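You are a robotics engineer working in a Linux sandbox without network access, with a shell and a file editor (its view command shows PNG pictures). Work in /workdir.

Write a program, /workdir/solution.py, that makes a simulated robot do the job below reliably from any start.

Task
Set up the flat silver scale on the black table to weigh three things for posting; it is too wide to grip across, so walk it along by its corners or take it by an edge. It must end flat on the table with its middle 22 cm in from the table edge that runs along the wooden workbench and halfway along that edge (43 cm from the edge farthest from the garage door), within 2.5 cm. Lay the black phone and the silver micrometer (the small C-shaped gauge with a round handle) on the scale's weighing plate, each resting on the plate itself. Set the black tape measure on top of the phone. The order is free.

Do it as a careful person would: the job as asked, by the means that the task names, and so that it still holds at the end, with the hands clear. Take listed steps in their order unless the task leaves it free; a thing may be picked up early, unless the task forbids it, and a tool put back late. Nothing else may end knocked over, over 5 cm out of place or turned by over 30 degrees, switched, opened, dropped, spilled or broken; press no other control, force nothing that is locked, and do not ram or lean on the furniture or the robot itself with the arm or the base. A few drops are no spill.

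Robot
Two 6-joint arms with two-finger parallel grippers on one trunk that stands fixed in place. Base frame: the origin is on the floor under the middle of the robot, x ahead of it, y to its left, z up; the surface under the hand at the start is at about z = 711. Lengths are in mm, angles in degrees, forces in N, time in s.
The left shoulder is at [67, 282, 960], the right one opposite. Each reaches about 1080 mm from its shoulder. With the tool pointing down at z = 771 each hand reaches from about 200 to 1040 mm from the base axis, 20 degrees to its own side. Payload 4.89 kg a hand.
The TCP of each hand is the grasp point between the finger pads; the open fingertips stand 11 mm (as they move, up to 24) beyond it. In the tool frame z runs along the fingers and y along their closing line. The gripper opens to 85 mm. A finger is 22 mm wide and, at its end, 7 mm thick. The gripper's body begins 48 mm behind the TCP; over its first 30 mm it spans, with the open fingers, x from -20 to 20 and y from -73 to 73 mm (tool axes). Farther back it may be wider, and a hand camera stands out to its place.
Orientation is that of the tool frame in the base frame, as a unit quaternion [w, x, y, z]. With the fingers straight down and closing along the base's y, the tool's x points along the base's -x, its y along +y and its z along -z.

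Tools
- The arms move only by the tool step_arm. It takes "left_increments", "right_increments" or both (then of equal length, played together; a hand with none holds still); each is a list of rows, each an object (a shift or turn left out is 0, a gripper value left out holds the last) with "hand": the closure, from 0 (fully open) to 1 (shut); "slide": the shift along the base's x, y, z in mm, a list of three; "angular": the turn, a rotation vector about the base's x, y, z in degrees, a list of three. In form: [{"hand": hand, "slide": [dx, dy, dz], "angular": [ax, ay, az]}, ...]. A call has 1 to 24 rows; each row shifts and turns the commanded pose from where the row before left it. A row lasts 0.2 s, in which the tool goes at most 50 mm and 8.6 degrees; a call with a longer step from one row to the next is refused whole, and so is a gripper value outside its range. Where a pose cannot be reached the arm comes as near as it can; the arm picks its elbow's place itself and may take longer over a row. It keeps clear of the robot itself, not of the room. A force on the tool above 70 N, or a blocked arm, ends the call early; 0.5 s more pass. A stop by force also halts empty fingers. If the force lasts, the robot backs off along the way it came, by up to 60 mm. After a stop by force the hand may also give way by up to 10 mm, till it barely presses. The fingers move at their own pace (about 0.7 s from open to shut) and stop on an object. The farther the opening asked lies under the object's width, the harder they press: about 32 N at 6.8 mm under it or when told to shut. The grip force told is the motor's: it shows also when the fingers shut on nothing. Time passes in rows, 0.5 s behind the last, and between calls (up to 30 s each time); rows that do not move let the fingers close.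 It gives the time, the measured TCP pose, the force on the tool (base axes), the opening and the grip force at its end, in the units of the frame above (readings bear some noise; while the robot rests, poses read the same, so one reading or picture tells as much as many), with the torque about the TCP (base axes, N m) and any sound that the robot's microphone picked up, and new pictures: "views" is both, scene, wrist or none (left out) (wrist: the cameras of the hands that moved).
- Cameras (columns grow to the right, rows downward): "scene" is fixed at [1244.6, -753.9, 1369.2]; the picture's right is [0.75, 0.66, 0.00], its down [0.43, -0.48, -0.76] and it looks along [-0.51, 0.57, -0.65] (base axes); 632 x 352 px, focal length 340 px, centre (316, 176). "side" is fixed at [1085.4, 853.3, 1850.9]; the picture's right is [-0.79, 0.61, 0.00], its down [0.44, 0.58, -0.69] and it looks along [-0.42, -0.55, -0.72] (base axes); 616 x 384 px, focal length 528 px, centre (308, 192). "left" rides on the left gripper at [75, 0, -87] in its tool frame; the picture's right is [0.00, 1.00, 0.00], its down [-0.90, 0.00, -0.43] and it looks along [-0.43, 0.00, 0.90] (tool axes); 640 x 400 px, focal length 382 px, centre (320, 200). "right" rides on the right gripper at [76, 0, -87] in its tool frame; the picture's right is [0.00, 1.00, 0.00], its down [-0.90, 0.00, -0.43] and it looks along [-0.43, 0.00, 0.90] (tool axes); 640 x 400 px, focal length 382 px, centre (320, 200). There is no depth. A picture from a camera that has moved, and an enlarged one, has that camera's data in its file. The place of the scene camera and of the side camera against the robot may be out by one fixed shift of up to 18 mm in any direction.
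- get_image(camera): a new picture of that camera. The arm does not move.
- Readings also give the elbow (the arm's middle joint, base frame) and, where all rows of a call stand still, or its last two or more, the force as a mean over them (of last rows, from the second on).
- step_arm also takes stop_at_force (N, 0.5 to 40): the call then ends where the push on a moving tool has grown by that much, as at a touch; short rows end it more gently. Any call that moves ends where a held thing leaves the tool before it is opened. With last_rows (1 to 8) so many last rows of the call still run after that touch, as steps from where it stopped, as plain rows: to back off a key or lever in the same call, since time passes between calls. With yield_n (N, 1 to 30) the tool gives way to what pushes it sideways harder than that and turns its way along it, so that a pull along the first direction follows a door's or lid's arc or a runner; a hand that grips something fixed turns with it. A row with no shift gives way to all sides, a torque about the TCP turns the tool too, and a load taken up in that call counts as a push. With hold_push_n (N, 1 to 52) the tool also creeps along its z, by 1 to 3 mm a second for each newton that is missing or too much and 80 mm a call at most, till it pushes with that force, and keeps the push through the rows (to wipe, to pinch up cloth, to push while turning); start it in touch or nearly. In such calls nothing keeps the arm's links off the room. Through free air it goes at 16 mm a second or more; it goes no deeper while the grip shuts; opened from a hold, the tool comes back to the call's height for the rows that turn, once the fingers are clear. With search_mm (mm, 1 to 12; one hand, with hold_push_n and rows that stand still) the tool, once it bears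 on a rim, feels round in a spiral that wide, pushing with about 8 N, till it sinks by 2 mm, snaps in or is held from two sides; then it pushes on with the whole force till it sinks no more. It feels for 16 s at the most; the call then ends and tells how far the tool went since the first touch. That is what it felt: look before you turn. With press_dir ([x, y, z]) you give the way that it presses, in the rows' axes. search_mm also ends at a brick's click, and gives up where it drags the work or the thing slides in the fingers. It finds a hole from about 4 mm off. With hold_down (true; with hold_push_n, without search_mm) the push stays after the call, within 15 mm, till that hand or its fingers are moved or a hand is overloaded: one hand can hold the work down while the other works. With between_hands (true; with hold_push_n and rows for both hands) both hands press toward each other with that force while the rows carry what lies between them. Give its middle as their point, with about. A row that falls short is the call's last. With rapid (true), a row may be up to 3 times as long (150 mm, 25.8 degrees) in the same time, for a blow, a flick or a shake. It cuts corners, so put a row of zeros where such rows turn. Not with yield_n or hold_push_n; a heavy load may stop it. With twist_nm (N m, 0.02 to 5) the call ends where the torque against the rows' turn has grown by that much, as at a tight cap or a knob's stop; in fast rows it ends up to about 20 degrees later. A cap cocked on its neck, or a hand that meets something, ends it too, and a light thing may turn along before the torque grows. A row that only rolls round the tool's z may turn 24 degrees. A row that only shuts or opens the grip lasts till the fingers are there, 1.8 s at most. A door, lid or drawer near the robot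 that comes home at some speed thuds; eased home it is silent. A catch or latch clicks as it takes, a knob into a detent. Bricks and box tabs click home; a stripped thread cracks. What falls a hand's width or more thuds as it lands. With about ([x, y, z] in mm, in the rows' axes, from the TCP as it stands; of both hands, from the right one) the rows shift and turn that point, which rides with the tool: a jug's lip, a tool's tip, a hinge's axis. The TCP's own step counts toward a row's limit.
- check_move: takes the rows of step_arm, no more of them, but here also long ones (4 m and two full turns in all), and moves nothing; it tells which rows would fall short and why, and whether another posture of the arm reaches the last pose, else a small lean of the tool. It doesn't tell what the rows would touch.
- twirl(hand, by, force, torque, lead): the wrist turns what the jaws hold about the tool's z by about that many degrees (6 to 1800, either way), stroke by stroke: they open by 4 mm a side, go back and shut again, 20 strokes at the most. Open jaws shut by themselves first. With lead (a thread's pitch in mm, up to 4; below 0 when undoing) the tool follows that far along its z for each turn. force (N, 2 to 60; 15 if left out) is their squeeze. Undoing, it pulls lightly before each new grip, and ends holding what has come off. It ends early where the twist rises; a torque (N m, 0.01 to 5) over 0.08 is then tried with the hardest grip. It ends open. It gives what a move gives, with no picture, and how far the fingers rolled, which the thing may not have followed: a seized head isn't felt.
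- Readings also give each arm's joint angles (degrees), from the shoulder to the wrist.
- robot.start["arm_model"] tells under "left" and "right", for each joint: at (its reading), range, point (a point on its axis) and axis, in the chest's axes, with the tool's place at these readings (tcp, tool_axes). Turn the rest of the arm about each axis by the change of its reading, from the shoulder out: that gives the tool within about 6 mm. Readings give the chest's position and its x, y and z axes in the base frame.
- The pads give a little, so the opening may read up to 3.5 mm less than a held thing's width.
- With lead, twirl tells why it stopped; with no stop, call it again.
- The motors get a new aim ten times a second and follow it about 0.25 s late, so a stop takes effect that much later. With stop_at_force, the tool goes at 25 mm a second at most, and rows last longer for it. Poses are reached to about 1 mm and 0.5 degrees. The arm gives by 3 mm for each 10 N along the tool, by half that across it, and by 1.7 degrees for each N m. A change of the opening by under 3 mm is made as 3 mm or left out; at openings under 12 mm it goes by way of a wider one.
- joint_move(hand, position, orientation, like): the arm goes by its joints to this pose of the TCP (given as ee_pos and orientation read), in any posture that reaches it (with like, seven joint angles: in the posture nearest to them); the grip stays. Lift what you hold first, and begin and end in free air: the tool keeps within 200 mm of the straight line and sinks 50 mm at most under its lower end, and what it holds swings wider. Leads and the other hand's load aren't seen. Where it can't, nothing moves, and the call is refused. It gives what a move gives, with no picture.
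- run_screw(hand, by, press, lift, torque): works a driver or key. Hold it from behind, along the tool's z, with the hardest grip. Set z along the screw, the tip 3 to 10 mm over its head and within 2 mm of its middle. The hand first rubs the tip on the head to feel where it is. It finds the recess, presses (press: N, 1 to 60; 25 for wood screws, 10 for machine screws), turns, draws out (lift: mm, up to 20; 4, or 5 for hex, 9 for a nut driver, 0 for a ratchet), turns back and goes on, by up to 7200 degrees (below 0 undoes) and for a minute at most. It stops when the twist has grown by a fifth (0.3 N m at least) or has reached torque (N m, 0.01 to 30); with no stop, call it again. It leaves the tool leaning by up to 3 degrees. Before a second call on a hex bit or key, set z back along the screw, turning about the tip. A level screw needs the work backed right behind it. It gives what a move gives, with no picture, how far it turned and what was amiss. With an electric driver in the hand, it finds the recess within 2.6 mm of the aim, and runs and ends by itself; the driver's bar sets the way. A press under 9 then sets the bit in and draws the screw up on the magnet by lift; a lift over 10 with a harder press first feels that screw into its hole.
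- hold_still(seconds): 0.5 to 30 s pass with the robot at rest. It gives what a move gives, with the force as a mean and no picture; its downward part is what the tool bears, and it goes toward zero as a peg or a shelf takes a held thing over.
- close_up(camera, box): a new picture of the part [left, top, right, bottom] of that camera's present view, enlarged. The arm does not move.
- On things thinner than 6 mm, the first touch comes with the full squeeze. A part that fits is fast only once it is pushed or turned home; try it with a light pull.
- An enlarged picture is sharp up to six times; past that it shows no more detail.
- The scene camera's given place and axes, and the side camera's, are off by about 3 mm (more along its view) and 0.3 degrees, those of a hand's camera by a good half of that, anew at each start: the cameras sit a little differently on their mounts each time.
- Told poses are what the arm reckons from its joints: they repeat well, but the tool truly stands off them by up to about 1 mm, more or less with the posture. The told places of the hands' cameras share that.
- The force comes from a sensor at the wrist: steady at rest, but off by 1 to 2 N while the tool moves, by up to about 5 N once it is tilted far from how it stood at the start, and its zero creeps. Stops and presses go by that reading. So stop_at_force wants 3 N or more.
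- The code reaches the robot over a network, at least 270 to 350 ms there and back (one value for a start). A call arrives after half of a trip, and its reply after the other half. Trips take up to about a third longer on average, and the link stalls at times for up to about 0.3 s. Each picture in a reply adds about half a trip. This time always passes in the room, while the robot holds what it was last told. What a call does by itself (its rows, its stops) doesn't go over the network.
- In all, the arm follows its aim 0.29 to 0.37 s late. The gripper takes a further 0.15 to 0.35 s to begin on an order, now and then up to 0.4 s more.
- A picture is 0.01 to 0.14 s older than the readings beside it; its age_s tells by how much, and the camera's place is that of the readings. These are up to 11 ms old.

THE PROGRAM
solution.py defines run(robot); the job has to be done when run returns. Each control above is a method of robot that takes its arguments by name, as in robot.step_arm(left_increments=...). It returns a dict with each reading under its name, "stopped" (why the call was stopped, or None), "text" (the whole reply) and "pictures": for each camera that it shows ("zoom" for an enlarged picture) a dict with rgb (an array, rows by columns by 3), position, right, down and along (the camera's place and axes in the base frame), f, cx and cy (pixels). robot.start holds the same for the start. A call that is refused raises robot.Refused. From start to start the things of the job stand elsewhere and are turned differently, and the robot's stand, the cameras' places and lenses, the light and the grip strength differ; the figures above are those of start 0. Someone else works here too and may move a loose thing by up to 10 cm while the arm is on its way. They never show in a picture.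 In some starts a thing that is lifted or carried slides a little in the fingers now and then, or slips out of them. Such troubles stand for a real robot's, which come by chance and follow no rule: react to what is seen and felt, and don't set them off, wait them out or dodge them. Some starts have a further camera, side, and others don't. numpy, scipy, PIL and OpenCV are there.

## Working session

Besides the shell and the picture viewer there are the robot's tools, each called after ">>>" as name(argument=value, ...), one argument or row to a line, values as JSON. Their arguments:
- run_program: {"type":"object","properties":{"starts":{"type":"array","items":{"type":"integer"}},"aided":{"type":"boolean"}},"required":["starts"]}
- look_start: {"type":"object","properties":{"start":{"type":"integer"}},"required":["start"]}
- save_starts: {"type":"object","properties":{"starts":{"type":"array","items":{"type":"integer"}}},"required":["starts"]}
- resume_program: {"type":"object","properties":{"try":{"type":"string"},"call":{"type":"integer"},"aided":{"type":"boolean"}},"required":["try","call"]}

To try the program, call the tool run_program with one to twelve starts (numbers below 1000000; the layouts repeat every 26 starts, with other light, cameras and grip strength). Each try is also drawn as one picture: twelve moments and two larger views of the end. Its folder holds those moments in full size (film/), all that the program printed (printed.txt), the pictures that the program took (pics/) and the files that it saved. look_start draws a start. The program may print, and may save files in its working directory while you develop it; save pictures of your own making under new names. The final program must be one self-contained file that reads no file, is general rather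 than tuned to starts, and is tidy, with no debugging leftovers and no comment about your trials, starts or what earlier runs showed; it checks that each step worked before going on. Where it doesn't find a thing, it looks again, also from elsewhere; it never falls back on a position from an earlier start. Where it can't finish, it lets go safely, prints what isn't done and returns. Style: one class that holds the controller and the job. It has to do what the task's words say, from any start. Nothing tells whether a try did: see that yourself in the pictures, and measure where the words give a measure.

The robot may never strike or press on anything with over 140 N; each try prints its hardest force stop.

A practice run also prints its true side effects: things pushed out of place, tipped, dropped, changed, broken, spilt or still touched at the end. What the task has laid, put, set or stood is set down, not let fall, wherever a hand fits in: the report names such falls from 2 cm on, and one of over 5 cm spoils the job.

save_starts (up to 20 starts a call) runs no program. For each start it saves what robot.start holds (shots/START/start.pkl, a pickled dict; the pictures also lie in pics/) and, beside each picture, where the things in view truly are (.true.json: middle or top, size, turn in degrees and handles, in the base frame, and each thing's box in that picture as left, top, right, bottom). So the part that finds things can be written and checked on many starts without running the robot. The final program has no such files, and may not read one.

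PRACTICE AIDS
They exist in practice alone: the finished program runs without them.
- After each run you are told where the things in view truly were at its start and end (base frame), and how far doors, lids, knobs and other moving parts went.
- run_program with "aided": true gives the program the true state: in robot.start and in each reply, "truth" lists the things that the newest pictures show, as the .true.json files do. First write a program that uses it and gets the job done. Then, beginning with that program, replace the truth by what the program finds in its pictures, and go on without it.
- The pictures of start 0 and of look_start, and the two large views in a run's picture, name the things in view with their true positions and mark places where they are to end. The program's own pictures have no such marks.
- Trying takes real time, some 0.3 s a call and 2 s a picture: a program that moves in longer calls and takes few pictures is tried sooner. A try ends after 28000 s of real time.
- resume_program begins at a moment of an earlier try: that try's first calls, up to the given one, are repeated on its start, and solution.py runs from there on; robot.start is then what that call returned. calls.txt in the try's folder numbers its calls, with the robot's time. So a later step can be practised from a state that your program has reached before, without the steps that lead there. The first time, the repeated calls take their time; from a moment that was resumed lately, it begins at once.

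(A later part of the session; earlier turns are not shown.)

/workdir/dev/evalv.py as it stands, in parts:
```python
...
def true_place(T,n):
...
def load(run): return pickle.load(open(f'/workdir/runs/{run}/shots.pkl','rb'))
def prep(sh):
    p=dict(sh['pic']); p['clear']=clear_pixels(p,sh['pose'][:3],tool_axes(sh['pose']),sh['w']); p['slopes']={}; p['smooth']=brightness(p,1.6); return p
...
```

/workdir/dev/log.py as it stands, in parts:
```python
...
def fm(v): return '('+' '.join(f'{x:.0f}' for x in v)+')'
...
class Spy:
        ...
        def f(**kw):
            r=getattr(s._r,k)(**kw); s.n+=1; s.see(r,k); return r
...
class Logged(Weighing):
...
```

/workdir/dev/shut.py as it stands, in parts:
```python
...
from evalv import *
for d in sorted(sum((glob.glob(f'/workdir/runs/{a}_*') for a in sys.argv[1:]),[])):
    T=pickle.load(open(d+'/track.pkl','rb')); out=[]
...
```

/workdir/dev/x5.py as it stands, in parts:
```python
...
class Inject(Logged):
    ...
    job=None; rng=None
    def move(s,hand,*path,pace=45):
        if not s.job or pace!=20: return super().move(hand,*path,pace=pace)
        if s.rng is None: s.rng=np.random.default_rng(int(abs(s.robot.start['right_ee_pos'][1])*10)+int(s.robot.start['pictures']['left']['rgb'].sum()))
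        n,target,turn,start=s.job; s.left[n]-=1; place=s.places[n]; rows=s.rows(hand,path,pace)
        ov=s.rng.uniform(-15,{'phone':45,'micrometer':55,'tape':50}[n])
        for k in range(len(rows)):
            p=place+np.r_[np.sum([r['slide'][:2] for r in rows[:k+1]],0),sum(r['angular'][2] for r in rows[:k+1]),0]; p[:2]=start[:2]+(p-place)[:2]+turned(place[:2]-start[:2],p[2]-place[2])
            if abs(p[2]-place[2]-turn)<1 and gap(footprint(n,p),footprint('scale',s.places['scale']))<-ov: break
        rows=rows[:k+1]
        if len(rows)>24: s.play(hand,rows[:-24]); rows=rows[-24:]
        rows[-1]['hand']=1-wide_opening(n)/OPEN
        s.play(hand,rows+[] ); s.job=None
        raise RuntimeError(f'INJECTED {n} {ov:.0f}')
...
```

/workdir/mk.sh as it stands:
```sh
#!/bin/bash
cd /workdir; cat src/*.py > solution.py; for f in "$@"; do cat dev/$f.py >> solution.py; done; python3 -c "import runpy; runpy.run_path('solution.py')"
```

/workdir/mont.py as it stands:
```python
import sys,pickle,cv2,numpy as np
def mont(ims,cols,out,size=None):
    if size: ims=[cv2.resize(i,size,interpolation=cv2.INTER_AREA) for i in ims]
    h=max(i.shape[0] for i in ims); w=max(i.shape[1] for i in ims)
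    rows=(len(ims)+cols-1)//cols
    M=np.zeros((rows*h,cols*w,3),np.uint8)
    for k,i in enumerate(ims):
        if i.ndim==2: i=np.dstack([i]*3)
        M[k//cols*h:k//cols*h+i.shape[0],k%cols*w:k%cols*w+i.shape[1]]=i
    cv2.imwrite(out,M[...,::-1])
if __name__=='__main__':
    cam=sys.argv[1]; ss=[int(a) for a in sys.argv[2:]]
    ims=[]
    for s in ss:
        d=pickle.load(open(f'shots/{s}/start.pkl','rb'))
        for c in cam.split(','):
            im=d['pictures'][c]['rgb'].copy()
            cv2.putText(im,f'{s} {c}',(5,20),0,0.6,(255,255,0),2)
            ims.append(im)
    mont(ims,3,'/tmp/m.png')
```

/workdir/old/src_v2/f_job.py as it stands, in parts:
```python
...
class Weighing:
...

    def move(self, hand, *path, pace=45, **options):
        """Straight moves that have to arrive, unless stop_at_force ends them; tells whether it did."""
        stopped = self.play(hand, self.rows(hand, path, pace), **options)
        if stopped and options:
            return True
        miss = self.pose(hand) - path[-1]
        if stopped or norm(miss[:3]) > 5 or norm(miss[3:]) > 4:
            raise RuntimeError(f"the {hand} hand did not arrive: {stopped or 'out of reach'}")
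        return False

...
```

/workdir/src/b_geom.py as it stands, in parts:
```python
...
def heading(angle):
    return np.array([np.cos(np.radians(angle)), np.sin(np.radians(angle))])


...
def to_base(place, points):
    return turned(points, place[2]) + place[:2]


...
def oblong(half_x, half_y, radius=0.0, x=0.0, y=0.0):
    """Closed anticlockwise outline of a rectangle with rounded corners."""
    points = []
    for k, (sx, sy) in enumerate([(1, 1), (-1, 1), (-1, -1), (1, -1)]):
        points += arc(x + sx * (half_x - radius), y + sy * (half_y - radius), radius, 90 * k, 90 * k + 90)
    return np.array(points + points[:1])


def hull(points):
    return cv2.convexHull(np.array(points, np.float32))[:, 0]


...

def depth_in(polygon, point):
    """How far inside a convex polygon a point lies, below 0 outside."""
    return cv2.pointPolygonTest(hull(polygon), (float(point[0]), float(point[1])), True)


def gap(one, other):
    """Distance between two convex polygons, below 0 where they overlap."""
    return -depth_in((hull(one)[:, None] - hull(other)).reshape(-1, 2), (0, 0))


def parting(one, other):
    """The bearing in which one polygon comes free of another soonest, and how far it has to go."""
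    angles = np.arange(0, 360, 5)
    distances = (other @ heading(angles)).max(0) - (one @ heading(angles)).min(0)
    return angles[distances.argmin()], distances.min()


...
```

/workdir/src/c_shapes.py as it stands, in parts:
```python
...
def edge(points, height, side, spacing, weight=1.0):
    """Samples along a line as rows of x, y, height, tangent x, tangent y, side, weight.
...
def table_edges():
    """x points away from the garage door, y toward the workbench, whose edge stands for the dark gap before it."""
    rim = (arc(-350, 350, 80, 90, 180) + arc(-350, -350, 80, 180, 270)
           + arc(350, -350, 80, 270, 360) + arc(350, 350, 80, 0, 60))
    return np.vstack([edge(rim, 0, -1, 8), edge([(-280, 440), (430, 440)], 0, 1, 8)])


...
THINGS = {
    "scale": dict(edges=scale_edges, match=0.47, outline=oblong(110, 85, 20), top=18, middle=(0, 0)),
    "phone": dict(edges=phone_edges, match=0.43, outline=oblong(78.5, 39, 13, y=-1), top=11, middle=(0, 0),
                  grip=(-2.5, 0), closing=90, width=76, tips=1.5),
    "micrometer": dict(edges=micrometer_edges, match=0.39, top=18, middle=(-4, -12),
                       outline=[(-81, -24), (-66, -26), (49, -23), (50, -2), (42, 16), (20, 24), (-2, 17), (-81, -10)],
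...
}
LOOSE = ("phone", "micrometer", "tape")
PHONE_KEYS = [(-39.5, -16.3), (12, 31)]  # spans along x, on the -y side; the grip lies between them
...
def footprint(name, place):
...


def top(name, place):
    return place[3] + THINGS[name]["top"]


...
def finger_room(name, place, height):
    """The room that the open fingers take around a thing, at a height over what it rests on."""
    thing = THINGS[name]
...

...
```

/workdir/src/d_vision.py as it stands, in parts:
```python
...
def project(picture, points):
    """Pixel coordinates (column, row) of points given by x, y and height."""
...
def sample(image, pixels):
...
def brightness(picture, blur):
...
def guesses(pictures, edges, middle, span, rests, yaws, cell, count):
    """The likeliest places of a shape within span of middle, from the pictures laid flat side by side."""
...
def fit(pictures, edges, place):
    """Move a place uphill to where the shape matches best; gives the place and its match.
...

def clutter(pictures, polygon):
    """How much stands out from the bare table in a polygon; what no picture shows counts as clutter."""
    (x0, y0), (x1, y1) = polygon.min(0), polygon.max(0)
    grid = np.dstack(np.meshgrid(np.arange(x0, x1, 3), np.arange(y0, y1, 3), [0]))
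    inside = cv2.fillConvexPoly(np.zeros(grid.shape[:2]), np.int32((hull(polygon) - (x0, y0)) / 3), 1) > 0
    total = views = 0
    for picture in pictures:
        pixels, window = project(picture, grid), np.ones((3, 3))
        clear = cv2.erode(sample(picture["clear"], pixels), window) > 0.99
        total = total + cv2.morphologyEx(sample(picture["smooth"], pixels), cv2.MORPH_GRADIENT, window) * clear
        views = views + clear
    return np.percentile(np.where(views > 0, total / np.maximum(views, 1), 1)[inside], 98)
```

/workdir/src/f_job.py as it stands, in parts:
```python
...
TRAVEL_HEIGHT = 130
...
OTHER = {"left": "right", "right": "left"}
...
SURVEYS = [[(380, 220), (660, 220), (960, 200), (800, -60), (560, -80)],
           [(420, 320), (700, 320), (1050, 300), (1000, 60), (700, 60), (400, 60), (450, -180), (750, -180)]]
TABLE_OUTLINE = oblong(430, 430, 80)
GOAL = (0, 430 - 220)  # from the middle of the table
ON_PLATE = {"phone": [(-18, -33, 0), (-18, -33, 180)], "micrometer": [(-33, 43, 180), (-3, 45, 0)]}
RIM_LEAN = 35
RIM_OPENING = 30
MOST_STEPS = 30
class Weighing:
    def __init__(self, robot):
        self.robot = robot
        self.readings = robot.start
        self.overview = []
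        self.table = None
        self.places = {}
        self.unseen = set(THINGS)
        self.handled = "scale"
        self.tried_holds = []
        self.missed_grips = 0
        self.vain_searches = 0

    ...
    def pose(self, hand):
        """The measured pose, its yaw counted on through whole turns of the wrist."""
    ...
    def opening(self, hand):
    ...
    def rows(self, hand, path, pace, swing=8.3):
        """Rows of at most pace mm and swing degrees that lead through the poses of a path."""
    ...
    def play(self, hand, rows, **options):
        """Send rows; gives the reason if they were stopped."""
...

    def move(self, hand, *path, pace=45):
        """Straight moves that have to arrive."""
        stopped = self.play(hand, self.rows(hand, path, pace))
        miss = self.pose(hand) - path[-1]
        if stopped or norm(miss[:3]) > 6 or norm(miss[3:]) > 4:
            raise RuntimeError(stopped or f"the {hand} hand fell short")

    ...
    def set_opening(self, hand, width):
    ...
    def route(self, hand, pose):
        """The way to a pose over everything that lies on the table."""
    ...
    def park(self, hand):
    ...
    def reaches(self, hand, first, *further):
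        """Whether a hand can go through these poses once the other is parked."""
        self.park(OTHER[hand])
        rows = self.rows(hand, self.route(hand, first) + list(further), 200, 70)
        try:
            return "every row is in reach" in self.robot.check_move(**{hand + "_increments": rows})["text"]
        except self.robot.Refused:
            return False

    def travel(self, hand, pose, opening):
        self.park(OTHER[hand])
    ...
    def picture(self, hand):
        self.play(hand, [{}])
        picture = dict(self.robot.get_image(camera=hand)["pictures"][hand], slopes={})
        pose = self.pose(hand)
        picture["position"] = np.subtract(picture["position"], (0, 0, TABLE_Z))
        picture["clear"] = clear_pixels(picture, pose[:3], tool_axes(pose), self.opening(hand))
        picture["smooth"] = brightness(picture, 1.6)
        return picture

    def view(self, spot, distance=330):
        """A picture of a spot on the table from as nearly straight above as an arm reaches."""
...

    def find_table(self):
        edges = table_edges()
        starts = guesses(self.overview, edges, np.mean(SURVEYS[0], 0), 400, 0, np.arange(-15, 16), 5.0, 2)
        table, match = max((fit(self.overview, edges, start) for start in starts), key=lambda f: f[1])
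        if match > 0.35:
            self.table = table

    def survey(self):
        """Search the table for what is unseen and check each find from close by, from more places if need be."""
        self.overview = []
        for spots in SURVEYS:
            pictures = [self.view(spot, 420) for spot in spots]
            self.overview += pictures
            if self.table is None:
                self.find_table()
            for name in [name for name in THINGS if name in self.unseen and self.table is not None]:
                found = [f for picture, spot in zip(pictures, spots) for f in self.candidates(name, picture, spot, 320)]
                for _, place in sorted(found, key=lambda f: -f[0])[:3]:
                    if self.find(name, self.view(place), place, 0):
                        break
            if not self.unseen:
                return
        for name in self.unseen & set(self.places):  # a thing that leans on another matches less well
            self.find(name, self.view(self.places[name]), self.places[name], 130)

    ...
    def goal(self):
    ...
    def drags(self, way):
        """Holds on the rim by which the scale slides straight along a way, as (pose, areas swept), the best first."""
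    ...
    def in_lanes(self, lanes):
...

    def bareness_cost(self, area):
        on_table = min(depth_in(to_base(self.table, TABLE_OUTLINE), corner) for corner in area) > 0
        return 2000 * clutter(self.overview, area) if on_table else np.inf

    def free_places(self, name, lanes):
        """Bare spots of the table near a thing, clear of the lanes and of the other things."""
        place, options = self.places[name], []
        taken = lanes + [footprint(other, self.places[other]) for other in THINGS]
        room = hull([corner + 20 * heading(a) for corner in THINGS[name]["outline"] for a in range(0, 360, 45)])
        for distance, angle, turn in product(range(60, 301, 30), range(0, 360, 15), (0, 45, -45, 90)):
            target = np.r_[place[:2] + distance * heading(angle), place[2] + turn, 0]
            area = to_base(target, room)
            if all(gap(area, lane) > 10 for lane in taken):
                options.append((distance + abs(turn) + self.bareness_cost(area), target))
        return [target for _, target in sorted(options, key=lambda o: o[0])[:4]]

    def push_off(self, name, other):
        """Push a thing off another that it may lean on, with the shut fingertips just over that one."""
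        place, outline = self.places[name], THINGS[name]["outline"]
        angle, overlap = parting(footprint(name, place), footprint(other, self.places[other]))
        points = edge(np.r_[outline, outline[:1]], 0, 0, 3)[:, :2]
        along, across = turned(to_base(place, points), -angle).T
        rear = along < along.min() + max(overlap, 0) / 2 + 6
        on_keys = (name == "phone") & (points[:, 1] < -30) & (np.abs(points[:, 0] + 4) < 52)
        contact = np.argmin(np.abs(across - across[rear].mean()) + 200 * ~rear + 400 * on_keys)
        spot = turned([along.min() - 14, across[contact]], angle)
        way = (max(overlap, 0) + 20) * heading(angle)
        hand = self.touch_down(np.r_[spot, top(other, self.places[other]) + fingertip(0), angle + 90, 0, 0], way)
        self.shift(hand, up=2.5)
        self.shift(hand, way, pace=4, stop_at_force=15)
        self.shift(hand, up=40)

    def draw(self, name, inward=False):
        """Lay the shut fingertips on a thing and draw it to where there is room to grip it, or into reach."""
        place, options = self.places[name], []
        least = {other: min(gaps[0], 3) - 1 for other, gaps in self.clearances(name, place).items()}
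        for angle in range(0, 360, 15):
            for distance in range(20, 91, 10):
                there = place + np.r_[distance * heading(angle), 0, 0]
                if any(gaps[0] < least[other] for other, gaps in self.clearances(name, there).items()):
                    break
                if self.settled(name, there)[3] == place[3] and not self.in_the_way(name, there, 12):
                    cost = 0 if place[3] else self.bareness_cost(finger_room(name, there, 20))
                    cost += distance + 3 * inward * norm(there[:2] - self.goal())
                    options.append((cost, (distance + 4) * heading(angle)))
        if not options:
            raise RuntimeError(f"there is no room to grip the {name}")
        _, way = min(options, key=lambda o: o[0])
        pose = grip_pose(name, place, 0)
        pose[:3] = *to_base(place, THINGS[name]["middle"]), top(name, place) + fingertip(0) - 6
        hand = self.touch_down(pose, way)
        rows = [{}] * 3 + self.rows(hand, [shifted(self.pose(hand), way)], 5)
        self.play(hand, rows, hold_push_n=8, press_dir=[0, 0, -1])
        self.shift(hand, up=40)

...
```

View /tmp/m.png

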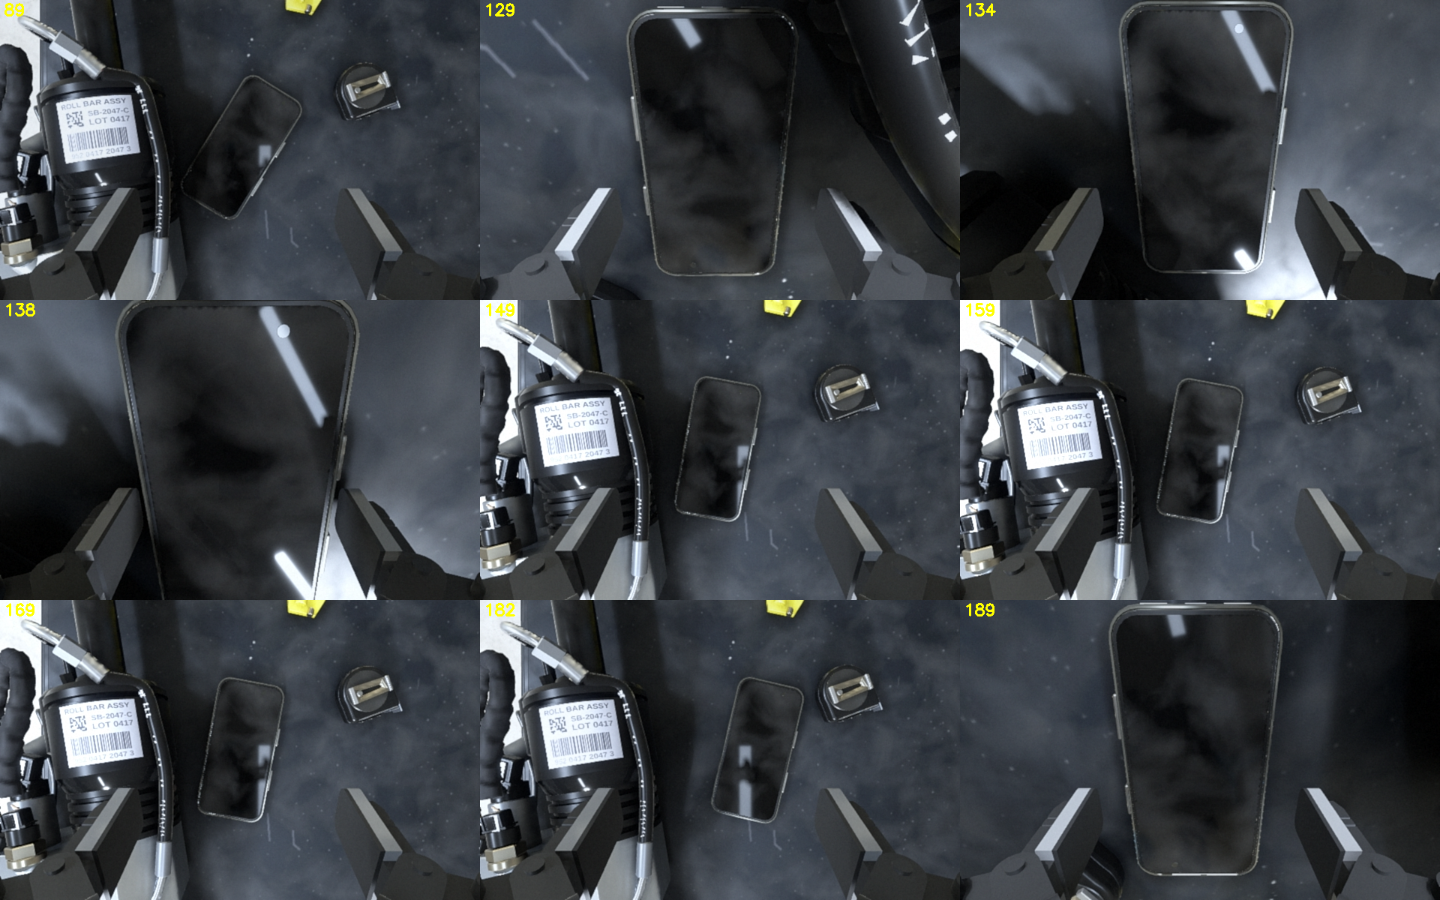

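```bash
cd /workdir && cat >> dev/log.py <<'E'
def _move(s,hand,*path,**k):
    p0=s.pose(hand)
    try: Weighing.move(s,hand,*path,**k)
    except RuntimeError as e:
        if 'left the tool' not in str(e): print('  MOVE FAILED',hand,fm(p0),'path',[fm(p) for p in path],'at',fm(s.pose(hand)),[f.name for f in traceback.extract_stack()[-4:-1]],s.readings['text'][:200].replace('\n',' | '),s.readings[hand+'_joint angles'])
        raise
Logged.move=_move
E
./mk.sh log
```

```text
(no output)
```

>>> run_program(
  starts=[105,107],
  aided=true,
)

```text
start 105: the program ran to its end; ended at 331 s after 187 calls; force stops 0; side effects: none; picture: runs/026_start105/film.png
truly, at the start (base frame, mm): parts scale middle [887.0, 31.0, 720.0], turned 90.0 degrees; black card table top [616.0, -66.0, 711.0], turned 90.0 degrees; mobile phone middle [675.0, -46.0, 716.0], turned -14.0 degrees; parts scale pan top [869.0, 31.0, 729.0], turned 90.0 degrees; micrometer middle [267.0, 224.0, 718.0], turned -143.0 degrees; tape measure middle [468.0, -24.0, 728.0], turned -66.0 degrees; loom connector middle [828.0, -320.0, 802.0], turned to -1.1 degrees (shut -15.0, open 60.0); sway bar middle [768.0, -490.0, 757.0], turned 99.0 degrees; loom tail middle [873.0, -373.0, 800.0], turned to 0.0 degrees (shut -50.0, open 50.0); blue bleed nipple cap middle [577.0, -470.0, 788.0], turned 99.0 degrees; phone power key middle [687.0, -89.0, 717.0], slid to -0.0 (shut 0.0, open 1.0); phone volume key middle [638.0, -77.0, 717.0], slid to -0.0 (shut 0.0, open 1.0); test supply middle [513.0, 540.0, 763.0], turned 90.0 degrees; red test probe middle [750.0, 497.0, 722.0], turned -90.0 degrees; caliper slider middle [903.0, -147.0, 719.0], slid to 55.0 (shut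 0.0, open 150.0); long bush bracket middle [982.0, -315.0, 768.0], turned to -0.0 degrees (shut 0.0, open 60.0)
truly, at the end (base frame, mm): parts scale middle [620.0, 141.0, 720.0], turned 88.0 degrees; black card table top [616.0, -66.0, 711.0], turned 90.0 degrees; mobile phone middle [601.0, 109.0, 734.0], turned -2.0 degrees; parts scale pan top [602.0, 141.0, 729.0], turned 88.0 degrees; micrometer middle [618.0, 186.0, 736.0], turned -2.0 degrees; tape measure middle [604.0, 112.0, 756.0], turned -65.0 degrees; test supply plug middle [367.0, 670.0, 811.0], turned 90.0 degrees; short bush bracket middle [327.0, -419.0, 780.0], turned to 0.0 degrees (shut 0.0, open 45.0); test supply middle [513.0, 540.0, 763.0], turned 90.0 degrees; blue bleed nipple cap middle [577.0, -470.0, 788.0], turned 99.0 degrees; far sway bar arm middle [234.0, -544.0, 753.0], turned to -0.1 degrees (shut 0.0, open 25.0); yellow square head middle [338.0, -190.0, 721.0], slid to -0.0 (shut -20.0, open 301.0); sway bar middle [768.0, -490.0, 757.0], turned 99.0 degrees; square lock nut middle [329.0, -179.0, 724.0], turned to 180.0 degrees (shut 0.0, open 180.0)
truly, parts that move: loom connector turns from -15 (shut) to 60 (open) degrees: -1.1 at the start, -1.1 to -1.1 on the way, -1.1 at the end; loom tail turns from -50 (shut) to 50 (open) degrees: 0 at the start, 0 to 0 on the way, 0 at the end; phone power key slides from 0 (shut) to 1 (open) mm: -0 at the start, -0 to -0 on the way, -0 at the end; phone volume key slides from 0 (shut) to 1 (open) mm: -0 at the start, -0 to -0 on the way, -0 at the end; caliper slider slides from 0 (shut) to 150 (open) mm: 55 at the start, 55 to 55 on the way, 55 at the end; long bush bracket turns from 0 (shut) to 60 (open) degrees: -0 at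 the start, -0 to -0 on the way, -0 at the end; short bush bracket turns from 0 (shut) to 45 (open) degrees: 0 at the start, 0 to 0 on the way, 0 at the end; micrometer thimble turns from 0 (shut) to 18000 (open) degrees: 1441.2 at the start, 1425.6 to 1441.2 on the way, 1429.4 at the end

start 107: the program ran to its end; ended at 287 s after 153 calls; force stops 0; side effects: none; picture: runs/026_start107/film.png
truly, at the start (base frame, mm): parts scale middle [1020.0, 52.0, 720.0], turned 90.0 degrees; black card table top [666.0, -66.0, 711.0], turned 90.0 degrees; mobile phone middle [747.0, -131.0, 716.0], turned 22.0 degrees; parts scale pan top [1002.0, 52.0, 729.0], turned 90.0 degrees; micrometer middle [288.0, 222.0, 718.0], turned 97.0 degrees; tape measure middle [549.0, -134.0, 728.0], turned -161.0 degrees; sway bar middle [819.0, -490.0, 757.0], turned 99.0 degrees; loom connector middle [878.0, -320.0, 802.0], turned to -1.1 degrees (shut -15.0, open 60.0); blue bleed nipple cap middle [627.0, -470.0, 788.0], turned 99.0 degrees; loom tail middle [923.0, -372.0, 800.0], turned to 0.0 degrees (shut -50.0, open 50.0); phone volume key middle [735.0, -177.0, 717.0], slid to -0.0 (shut 0.0, open 1.0); phone power key middle [782.0, -159.0, 717.0], slid to -0.0 (shut 0.0, open 1.0); test supply middle [563.0, 540.0, 763.0], turned 90.0 degrees; long bush bracket middle [1032.0, -315.0, 768.0], turned to -0.0 degrees (shut 0.0, open 60.0); caliper slider middle [953.0, -146.0, 719.0], slid to 55.0 (shut 0.0, open 150.0); red test probe middle [800.0, 497.0, 722.0], turned -90.0 degrees
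truly, at the end (base frame, mm): parts scale middle [669.0, 144.0, 720.0], turned 90.0 degrees; black card table top [666.0, -66.0, 711.0], turned 90.0 degrees; mobile phone middle [651.0, 110.0, 734.0], turned 0.0 degrees; parts scale pan top [651.0, 144.0, 729.0], turned 90.0 degrees; micrometer middle [667.0, 189.0, 736.0], turned 0.0 degrees; tape measure middle [652.0, 109.0, 756.0], turned -164.0 degrees; short bush bracket middle [377.0, -419.0, 780.0], turned to 0.0 degrees (shut 0.0, open 45.0); test supply plug middle [417.0, 670.0, 811.0], turned 90.0 degrees; test supply middle [563.0, 540.0, 763.0], turned 90.0 degrees; blue bleed nipple cap middle [627.0, -470.0, 788.0], turned 99.0 degrees; test supply cord middle [447.0, 643.0, 731.0]; far sway bar arm middle [284.0, -543.0, 753.0], turned to -0.1 degrees (shut 0.0, open 25.0); test supply power key middle [645.0, 576.0, 738.0], slid to -0.0 (shut 0.0, open 2.0); yellow square head middle [388.0, -190.0, 721.0], slid to -0.0 (shut -20.0, open 301.0); square lock nut middle [379.0, -178.0, 724.0], turned to 180.0 degrees (shut 0.0, open 180.0)
truly, parts that move: loom connector turns from -15 (shut) to 60 (open) degrees: -1.1 at the start, -1.1 to -1.1 on the way, -1.1 at the end; loom tail turns from -50 (shut) to 50 (open) degrees: 0 at the start, 0 to 0 on the way, 0 at the end; phone volume key slides from 0 (shut) to 1 (open) mm: -0 at the start, -0 to -0 on the way, -0 at the end; phone power key slides from 0 (shut) to 1 (open) mm: -0 at the start, -0 to -0 on the way, -0 at the end; long bush bracket turns from 0 (shut) to 60 (open) degrees: -0 at the start, -0 to -0 on the way, -0 at the end; caliper slider slides from 0 (shut) to 150 (open) mm: 55 at the start, 55 to 55 on the way, 55 at the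 end; short bush bracket turns from 0 (shut) to 45 (open) degrees: 0 at the start, 0 to 0 on the way, 0 at the end; far sway bar arm turns from 0 (shut) to 25 (open) degrees: -0.1 at the start, -0.1 to -0.1 on the way, -0.1 at the end
```

```bash
cd /workdir && python3 - <<'E'
import json,glob,numpy as np
calls=[l.split() for l in open('runs/025_start105/calls.txt')]
gi=[c for c in calls if c[3]=='get_image']
fs=sorted(f for f in glob.glob('runs/025_start105/pics/*.json') if not f.split('/')[-1].startswith('000'))
for c,f in list(zip(gi,fs))[-19:]:
    j=json.load(open(f)); print(c[0],c[1],f.split('/')[-1],np.round(j['position']),np.round(j['along'],2))
print(' '.join(f"{c[0]}:{c[1]}:{c[3][:2]}" for c in calls[195:285]))
E
```

```text
149 258.5 177_right.json [724. -83. 852.] [-0.43  0.   -0.9 ]
153 267.4 181_right.json [573. -82. 851.] [ 0.43 -0.   -0.9 ]
157 272.9 186_right.json [574. -82. 813.] [ 0.43 -0.   -0.9 ]
169 296.5 199_left.json [ 600.  116. 1040.] [ 0.02 -0.   -1.  ]
176 305.0 207_left.json [298. 151. 860.] [-0.25  0.34 -0.91]
180 313.9 211_left.json [208. 271. 858.] [ 0.26 -0.35 -0.9 ]
185 321.1 217_left.json [211. 270. 820.] [ 0.25 -0.35 -0.9 ]
195 337.7 228_left.json [ 265.  225. 1041.] [ 0.01 -0.   -1.  ]
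210 352.6 243_right.json [315. 231. 858.] [-0.4  -0.14 -0.9 ]
217 368.5 251_left.json [ 229.  223. 1040.] [ 0.01 -0.   -1.  ]
245 402.2 281_left.json [ 230.  226. 1040.] [ 0.01  0.   -1.  ]
254 412.4 290_left.json [396. 188. 857.] [-0.41 -0.15 -0.9 ]
258 421.1 295_left.json [255. 137. 859.] [ 0.41  0.14 -0.9 ]
263 428.7 300_left.json [256. 134. 820.] [ 0.4   0.15 -0.9 ]
276 455.6 314_left.json [ 554.  205. 1040.] [ 0.01  0.   -1.  ]
288 469.1 327_right.json [537. -46. 874.] [-0.41  0.11 -0.9 ]
291 476.2 330_right.json [397. -58. 873.] [ 0.39  0.18 -0.9 ]
296 484.3 335_right.json [395. -55. 824.] [ 0.4   0.16 -0.9 ]
308 507.5 348_left.json [ 598.  117. 1041.] [ 0.01  0.   -1.  ]
196:338.3:ch 197:338.6:ch 198:338.9:ch 199:339.1:ch 200:339.4:ch 201:339.8:ch 202:342.6:st 203:342.9:ch 204:343.2:ch 205:343.5:ch 206:343.8:ch 207:349.5:st 208:351.2:st 209:352.3:st 210:352.6:ge 211:357.7:st 212:359.0:st 213:363.7:st 214:364.0:ch 215:367.1:st 216:368.2:st 217:368.5:ge 218:369.1:ch 219:369.4:ch 220:369.7:ch 221:370.0:ch 222:370.3:ch 223:370.6:ch 224:373.7:st 225:374.0:ch 226:374.3:ch 227:374.6:ch 228:374.9:ch 229:375.1:ch 230:375.4:ch 231:376.1:ch 232:376.4:ch 233:376.7:ch 234:377.1:ch 235:377.3:ch 236:380.8:st 237:383.1:st 238:388.7:st 239:394.0:st 240:395.9:st 241:396.2:ch 242:398.5:st 243:400.8:st 244:401.9:st 245:402.2:ge 246:402.8:ch 247:403.1:ch 248:403.4:ch 249:403.7:ch 250:404.0:ch 251:409.7:st 252:411.0:st 253:412.1:st 254:412.4:ge 255:418.4:st 256:419.7:st 257:420.8:st 258:421.1:ge 259:422.7:st 260:424.6:st 261:427.3:st 262:428.4:st 263:428.7:ge 264:430.6:st 265:432.5:st 266:438.2:st 267:439.7:st 268:441.9:st 269:444.4:st 270:446.1:st 271:447.9:st 272:448.2:ch 273:452.5:st 274:454.2:st 275:455.3:st 276:455.6:ge 277:459.9:st 278:460.2:ch 279:460.5:ch 280:460.8:ch 281:461.1:ch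 282:461.3:ch 283:461.6:ch 284:461.9:ch 285:462.2:ch
```

```bash
cd /workdir && cat dev/evalv.py | head -40; cat > dev/cm.py <<'E'
from evalv import *
def cmap(pictures, table, known):
    steps=np.arange(-540,541,3.0)
    flat=np.dstack(np.meshgrid(steps,steps))
    grid=np.dstack([to_base(table,flat),0*flat[...,0]])
    total=views=0
    for picture in pictures:
        pixels, window = project(picture, grid), np.ones((3, 3))
        clear = cv2.erode(sample(picture["clear"], pixels), window) > 0.99
        total = total + cv2.morphologyEx(sample(picture["smooth"], pixels), cv2.MORPH_GRADIENT, window) * clear
        views = views + clear
    return np.where(views>0,total/np.maximum(views,1),1).astype(np.float32)
ims=[]
for r in sys.argv[1:]:
    S=load(r); P=[prep(s) for s in S[:5]]
    for p in P: p['smooth']=brightness(p,1.6)
    T=S[5]['truth']; table=true_place(T,'table')
    m=cmap(P,table,[])
    im=cv2.applyColorMap(np.uint8(np.clip(m*500,0,255)),cv2.COLORMAP_JET)[::-1].copy()
    cv2.putText(im,r[4:],(5,15),0,0.5,(255,255,255),1); ims.append(cv2.resize(im,(480,480)))
mont(ims,4,'/tmp/m.png')
E
python3 dev/cm.py 024_start33 024_start27 024_start39 020_start23 020_start26 020_start28 020_start30 020_start32
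```

```text
import sys,pickle,glob,json,time,os
sys.path.insert(0,'/workdir'); sys.path.insert(0,'/workdir/dev')
for f in sorted(glob.glob('/workdir/src/*.py')): exec(open(f).read())
from tab import truth
from mont import mont
cv2.setNumThreads(1)
NAMES={'scale':'parts scale','phone':'mobile phone','micrometer':'micrometer','tape':'tape measure','table':'black card table'}
def true_place(T,n):
    t=T.get(NAMES[n])
    if not t: return np.full(4,np.nan)
    c=t.get('centre',t.get('top'))
    p=np.array([c[0],c[1],t['yaw']-(90 if n in('scale','table') else 0),0.])
    if n=='phone': p[:2]=to_base(p,[0,1.1])
    if n!='table':
        p[3]=round(t['foot_top_z'][0]-711+(2 if n=='micrometer' else 0))
        for h in (0,18,29):
            if abs(p[3]-h)<2.5: p[3]=h
    return p
def load(run): return pickle.load(open(f'/workdir/runs/{run}/shots.pkl','rb'))
def prep(sh):
    p=dict(sh['pic']); p['clear']=clear_pixels(p,sh['pose'][:3],tool_axes(sh['pose']),sh['w']); p['slopes']={}; p['smooth']=brightness(p,1.6); return p
def draw(p,items,zoom=1,g=0.7,text=''):
    im=(255*(p['rgb']/255.)**g).astype(np.uint8); im[p['clear']<.5,2]=120
    im=cv2.resize(im,None,fx=zoom,fy=zoom,interpolation=cv2.INTER_CUBIC)
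    for e,pl,col in items:
        uv=project(p,np.c_[to_base(pl,e[:,:2]),pl[3]+e[:,2]])
        for u,v in (uv+.5)*zoom-.5:
            if abs(u)<1e4 and abs(v)<1e4: cv2.circle(im,(int(round(u)),int(round(v))),1,col,-1)
    cv2.putText(im,text,(5,18),0,.55,(255,255,0),2)
    return im
def fm(v): return '('+' '.join(f'{x:.0f}' for x in v)+')'
def f1(v): return '('+' '.join(f'{x:.1f}' for x in v)+')'
```

View /tmp/m.png

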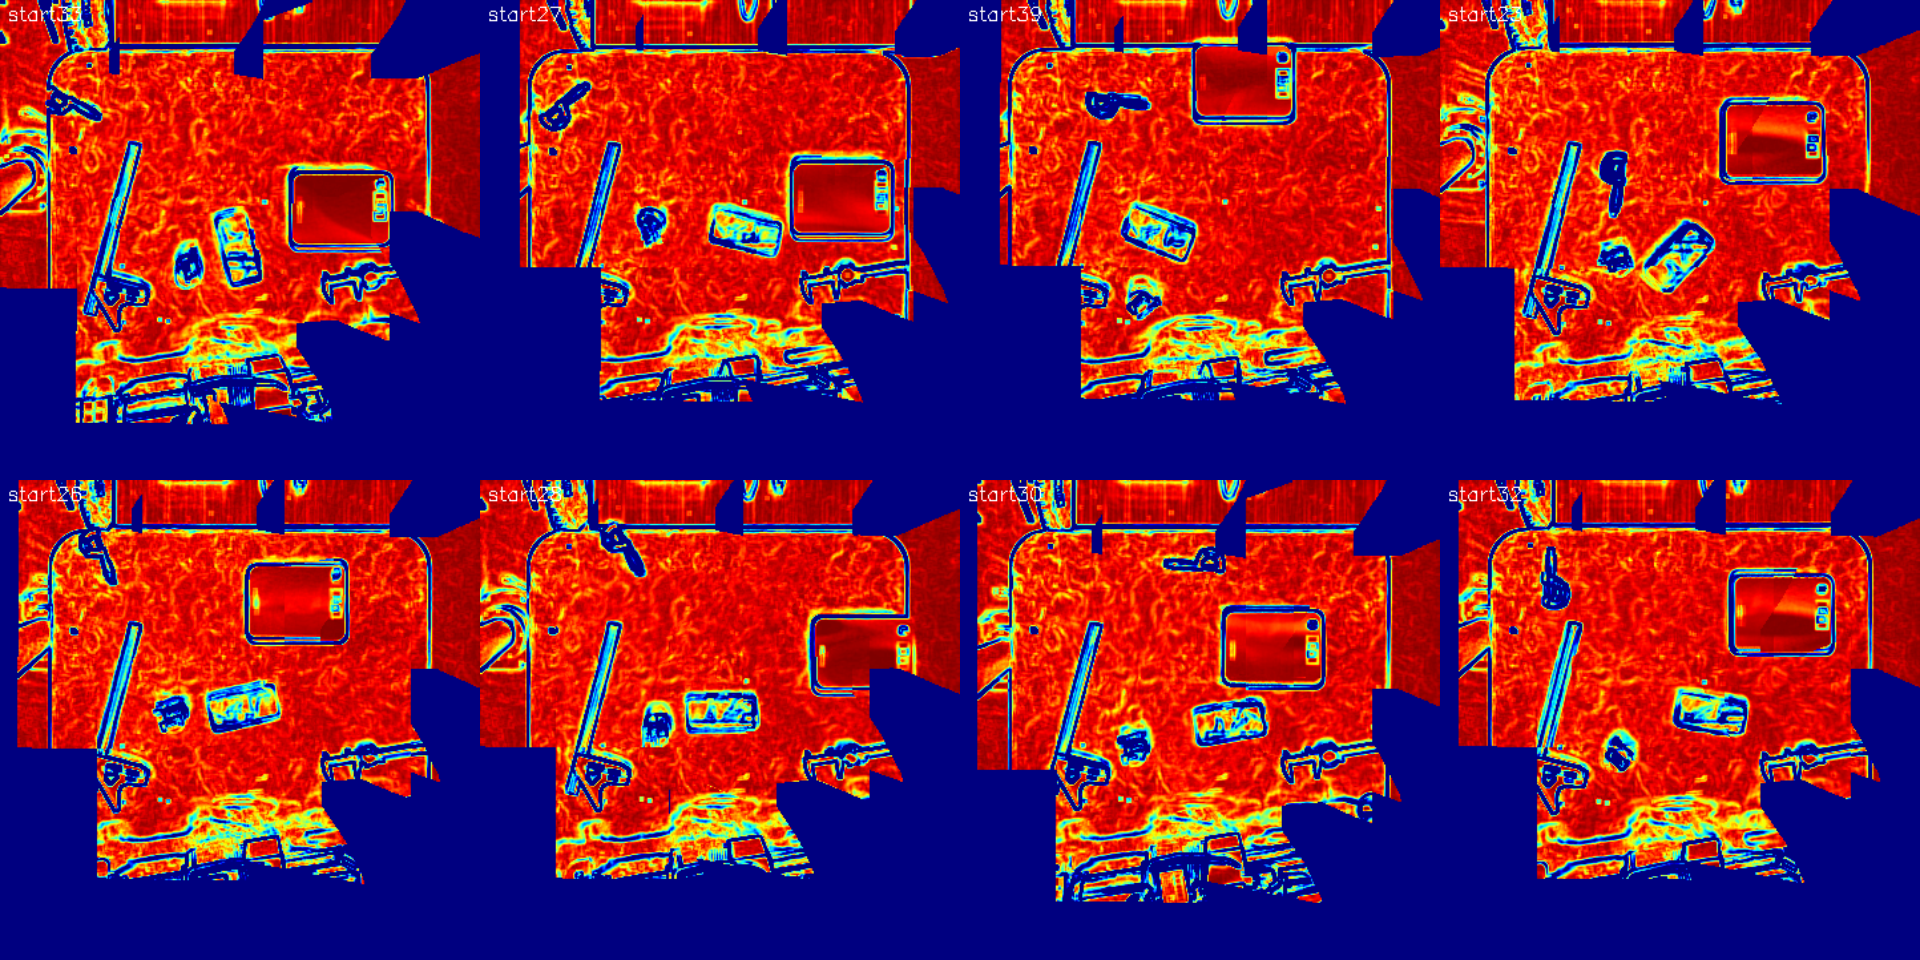

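```bash
cd /workdir && cp -r src old/src_v3 && python3 - <<'E'
def rep(a,b):
    global s
    assert s.count(a)==1,a
    s=s.replace(a,b)
p='src/d_vision.py'; s=open(p).read()
s=s[:s.index('def clutter(')]+'''def open_space(pictures, table, known):
    """A function that tells how far spots lie from all that was not seen as bare table, the known outlines apart."""
    cell, corner = 3.0, table[:2] - 600
    steps = np.arange(400) * cell
    grid = np.dstack(np.meshgrid(corner[0] + steps, corner[1] + steps, [0]))
    total = views = 0
    for picture in pictures:
        pixels, window = project(picture, grid), np.ones((3, 3))
        clear = cv2.erode(sample(picture["clear"], pixels), window) > 0.99
        total = total + cv2.morphologyEx(sample(brightness(picture, 1.6), pixels), cv2.MORPH_GRADIENT, window) * clear
        views = views + clear
    contrast = cv2.medianBlur(np.float32(np.where(views > 0, total / np.maximum(views, 1), 1)), 5)

    def inside(polygon):
        return cv2.fillConvexPoly(np.zeros(contrast.shape, np.uint8), np.int32((hull(polygon) - corner) / cell), 1)

    on_table = inside(to_base(table, TABLE_OUTLINE))
    bare = np.uint8(contrast < 4 * np.percentile(contrast[on_table > 0], 35))
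    for outline in known:
        bare |= inside(widened(outline, 30))
    distances = cell * cv2.distanceTransform(bare & on_table, cv2.DIST_L2, 5)
    return lambda spots: sample(distances, np.float32((spots - corner) / cell)[None])[0]
'''
open(p,'w').write(s)

p='src/b_geom.py'; s=open(p).read()
rep('''def depth_in(polygon''','''def widened(polygon, margin):
    return hull([corner + margin * heading(angle) for corner in polygon for angle in range(0, 360, 45)])


def depth_in(polygon''')
open(p,'w').write(s)

p='src/c_shapes.py'; s=open(p).read()
rep('''LOOSE = (''','''TABLE_OUTLINE = oblong(430, 430, 80)
LOOSE = (''')
rep('''def top(name, place):''','''def outline_points(name):
    outline = THINGS[name]["outline"]
    return edge(np.r_[outline, outline[:1]], 0, 0, 3)[:, :2]


def top(name, place):''')
open(p,'w').write(s)

p='src/f_job.py'; s=open(p).read()
rep('TABLE_OUTLINE = oblong(430, 430, 80)\n','')
rep('RIM_LEAN = 35\n','HAND_ROOM = 170  # to keep between a hand and clutter, which may be tall and overhang what is seen of it\nRIM_LEAN = 35\n')
rep('''        self.overview = []
        self.table = None
''','''        self.table = None
        self.space_at = None
''')
rep('''        picture["smooth"] = brightness(picture, 1.6)
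''','')
rep('''    def find_table(self):
        edges = table_edges()
        starts = guesses(self.overview, edges, np.mean(SURVEYS[0], 0), 400, 0, np.arange(-15, 16), 5.0, 2)
        table, match = max((fit(self.overview, edges, start) for start in starts), key=lambda f: f[1])
        if match > 0.35:
            self.table = table
''','''    def find_table(self, pictures):
        edges = table_edges()
        starts = guesses(pictures, edges, np.mean(SURVEYS[0], 0), 400, 0, np.arange(-15, 16), 5.0, 2)
        table, match = max((fit(pictures, edges, start) for start in starts), key=lambda f: f[1])
        if match > 0.35:
            self.table = table
        return match > 0.35
''')
rep('''        self.overview = []
        for spots in SURVEYS:
            pictures = [self.view(spot, 420) for spot in spots]
            self.overview += pictures
            if self.table is None:
                self.find_table()
            for name in [name for name in THINGS if name in self.unseen and self.table is not None]:
''','''        overview = []
        for spots in SURVEYS:
            pictures = [self.view(spot, 420) for spot in spots]
            overview += pictures
            if self.table is None and not self.find_table(overview):
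                continue
            for name in [name for name in THINGS if name in self.unseen]:
''')
rep('''                        break
            if not self.unseen:
''','''                        break
            self.space_at = open_space(overview, self.table, [footprint(*known) for known in self.places.items()])
            if not self.unseen:
''')
rep('''    def bareness_cost(self, area):
        on_table = min(depth_in(to_base(self.table, TABLE_OUTLINE), corner) for corner in area) > 0
        return 2000 * clutter(self.overview, area) if on_table else np.inf
''','''    def crowding(self, name, place):
        """A cost for how near a thing at a place, and the hand that grips it, come to clutter or the table's edge."""
        space = self.space_at(to_base(place, np.r_[outline_points(name), [THINGS[name]["grip"]]]))
        return 40 * max(25 - space.min(), 0) + 2 * max(HAND_ROOM - space[-1], 0)
''')
rep('''        taken = lanes + [footprint(other, self.places[other]) for other in THINGS]
        room = hull([corner + 20 * heading(a) for corner in THINGS[name]["outline"] for a in range(0, 360, 45)])
        for distance, angle, turn in product(range(60, 301, 30), range(0, 360, 15), (0, 45, -45, 90)):
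            target = np.r_[place[:2] + distance * heading(angle), place[2] + turn, 0]
            area = to_base(target, room)
            if all(gap(area, lane) > 10 for lane in taken):
                options.append((distance + abs(turn) + self.bareness_cost(area), target))
''','''        taken = lanes + [footprint(other, self.places[other]) for other in THINGS if other != name]
        for distance, angle, turn in product(range(20, 321, 25), range(0, 360, 15), (0, 45, -45, 90)):
            target = np.r_[place[:2] + distance * heading(angle), place[2] + turn, 0]
            if all(gap(footprint(name, target), lane) > 30 for lane in taken):
                options.append((distance + abs(turn) + self.crowding(name, target), target))
''')
rep('''        place, outline = self.places[name], THINGS[name]["outline"]
        angle, overlap = parting(footprint(name, place), footprint(other, self.places[other]))
        points = edge(np.r_[outline, outline[:1]], 0, 0, 3)[:, :2]
''','''        place, points = self.places[name], outline_points(name)
        angle, overlap = parting(footprint(name, place), footprint(other, self.places[other]))
''')
rep('''                    cost = 0 if place[3] else self.bareness_cost(finger_room(name, there, 20))
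                    cost += distance + 3 * inward * norm(there[:2] - self.goal())
''','''                    cost = distance + self.crowding(name, there) + 3 * inward * norm(there[:2] - self.goal())
''')
rep('''        self.park(OTHER[hand])
        *over, last = self.route(hand, pose)
        if norm(self.pose(hand)[:2] - pose[:2]) < 15 and norm(self.pose(hand)[3:] - pose[3:]) < 10:
            over = []
        self.move(hand, *over, last)
        if abs(self.opening(hand) - opening) > 3:
            self.set_opening(hand, opening)
''','''        """Bring a hand to a pose, feeling its way once it is below the travelling height."""
        self.park(OTHER[hand])
        change = self.pose(hand) - pose
        if norm(change[:2]) > 15 or norm(change[3:]) > 10 or pose[2] >= TRAVEL_HEIGHT:
            self.move(hand, *self.route(hand, pose)[:2])
        if abs(self.opening(hand) - opening) > 3:
            self.set_opening(hand, opening)
        if pose[2] < TRAVEL_HEIGHT:
            self.move(hand, pose, pace=5, stop_at_force=10)
''')
rep('''    def move(self, hand, *path, pace=45):
        """Straight moves that have to arrive."""
        stopped = self.play(hand, self.rows(hand, path, pace))
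''','''    def move(self, hand, *path, pace=45, **options):
        """Straight moves that have to arrive."""
        stopped = self.play(hand, self.rows(hand, path, pace), **options)
''')
open(p,'w').write(s)
p='dev/x5.py'; s=open(p).read()
rep("def move(s,hand,*path,pace=45):","def move(s,hand,*path,pace=45,**o):"); rep("return super().move(hand,*path,pace=pace)","return super().move(hand,*path,pace=pace,**o)")
open(p,'w').write(s)
E
./mk.sh; cat > dev/fp.py <<'E'
# set-aside places offline
from evalv import *
class R: start={}
ims=[]; rng=np.random.default_rng(0); low=[]
runs=[os.path.basename(d) for a in sys.argv[1:] for d in sorted(glob.glob(f'/workdir/runs/{a}_*'))]
for r in runs:
    S=load(r); P=[prep(s) for s in S[:5]]; T=S[7]['truth']
    j=Weighing(R); j.table=true_place(T,'table'); j.places={n:true_place(T,n) for n in THINGS}
    if np.isnan(sum(j.places.values())).any(): continue
    j.space_at=open_space(P,j.table,[footprint(*k) for k in j.places.items()])
    st=np.arange(-450,451,3.); g=np.dstack(np.meshgrid(st,st))+j.table[:2]
    D=np.array([j.space_at(row) for row in g]); im=np.dstack([np.uint8(np.clip(D,0,170)*1.2)+40*np.uint8(D>0)]*3); im=np.ascontiguousarray(im)
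    def poly(a,c): cv2.polylines(im,[np.int32((hull(a)-j.table[:2]+450)/3)],True,c,1)
    for n in THINGS: poly(footprint(n,j.places[n]),(0,200,0))
    t0=time.time(); pose,lanes=j.drags(j.goal()-j.places['scale'][:2])[0]
    for n in LOOSE:
        L=lanes[n]+([] if n in j.in_lanes(lanes) else [footprint(n,j.places[n])*1+0])
        if n=='phone':
            for l in lanes[n]: poly(l,(0,120,255))
        f=j.free_places(n,L); poly(footprint(n,f[0]),(255,0,0) if n in j.in_lanes(lanes) else (255,0,255))
        low+=[(round(min(to_base(t,THINGS[n]['grip'])[1]-j.table[1] for t in f)),n,r)]
    cv2.putText(im:=np.ascontiguousarray(im[::-1]),r[4:],(5,15),0,.5,(255,255,0),1); ims.append(im)
print(sorted(low)[:8],time.time()-t0); mont(ims[:24],6,'/tmp/m.png')
E
python3 dev/fp.py 020 021 024 026 019
```

```text
[(-185, 'phone', '026_start107'), (-182, 'phone', '019_start24'), (-169, 'phone', '020_start29'), (-166, 'tape', '019_start23'), (-166, 'tape', '020_start23'), (-158, 'tape', '021_start34'), (-155, 'phone', '020_start30'), (-147, 'tape', '019_start25')] 0.7823405265808105
```

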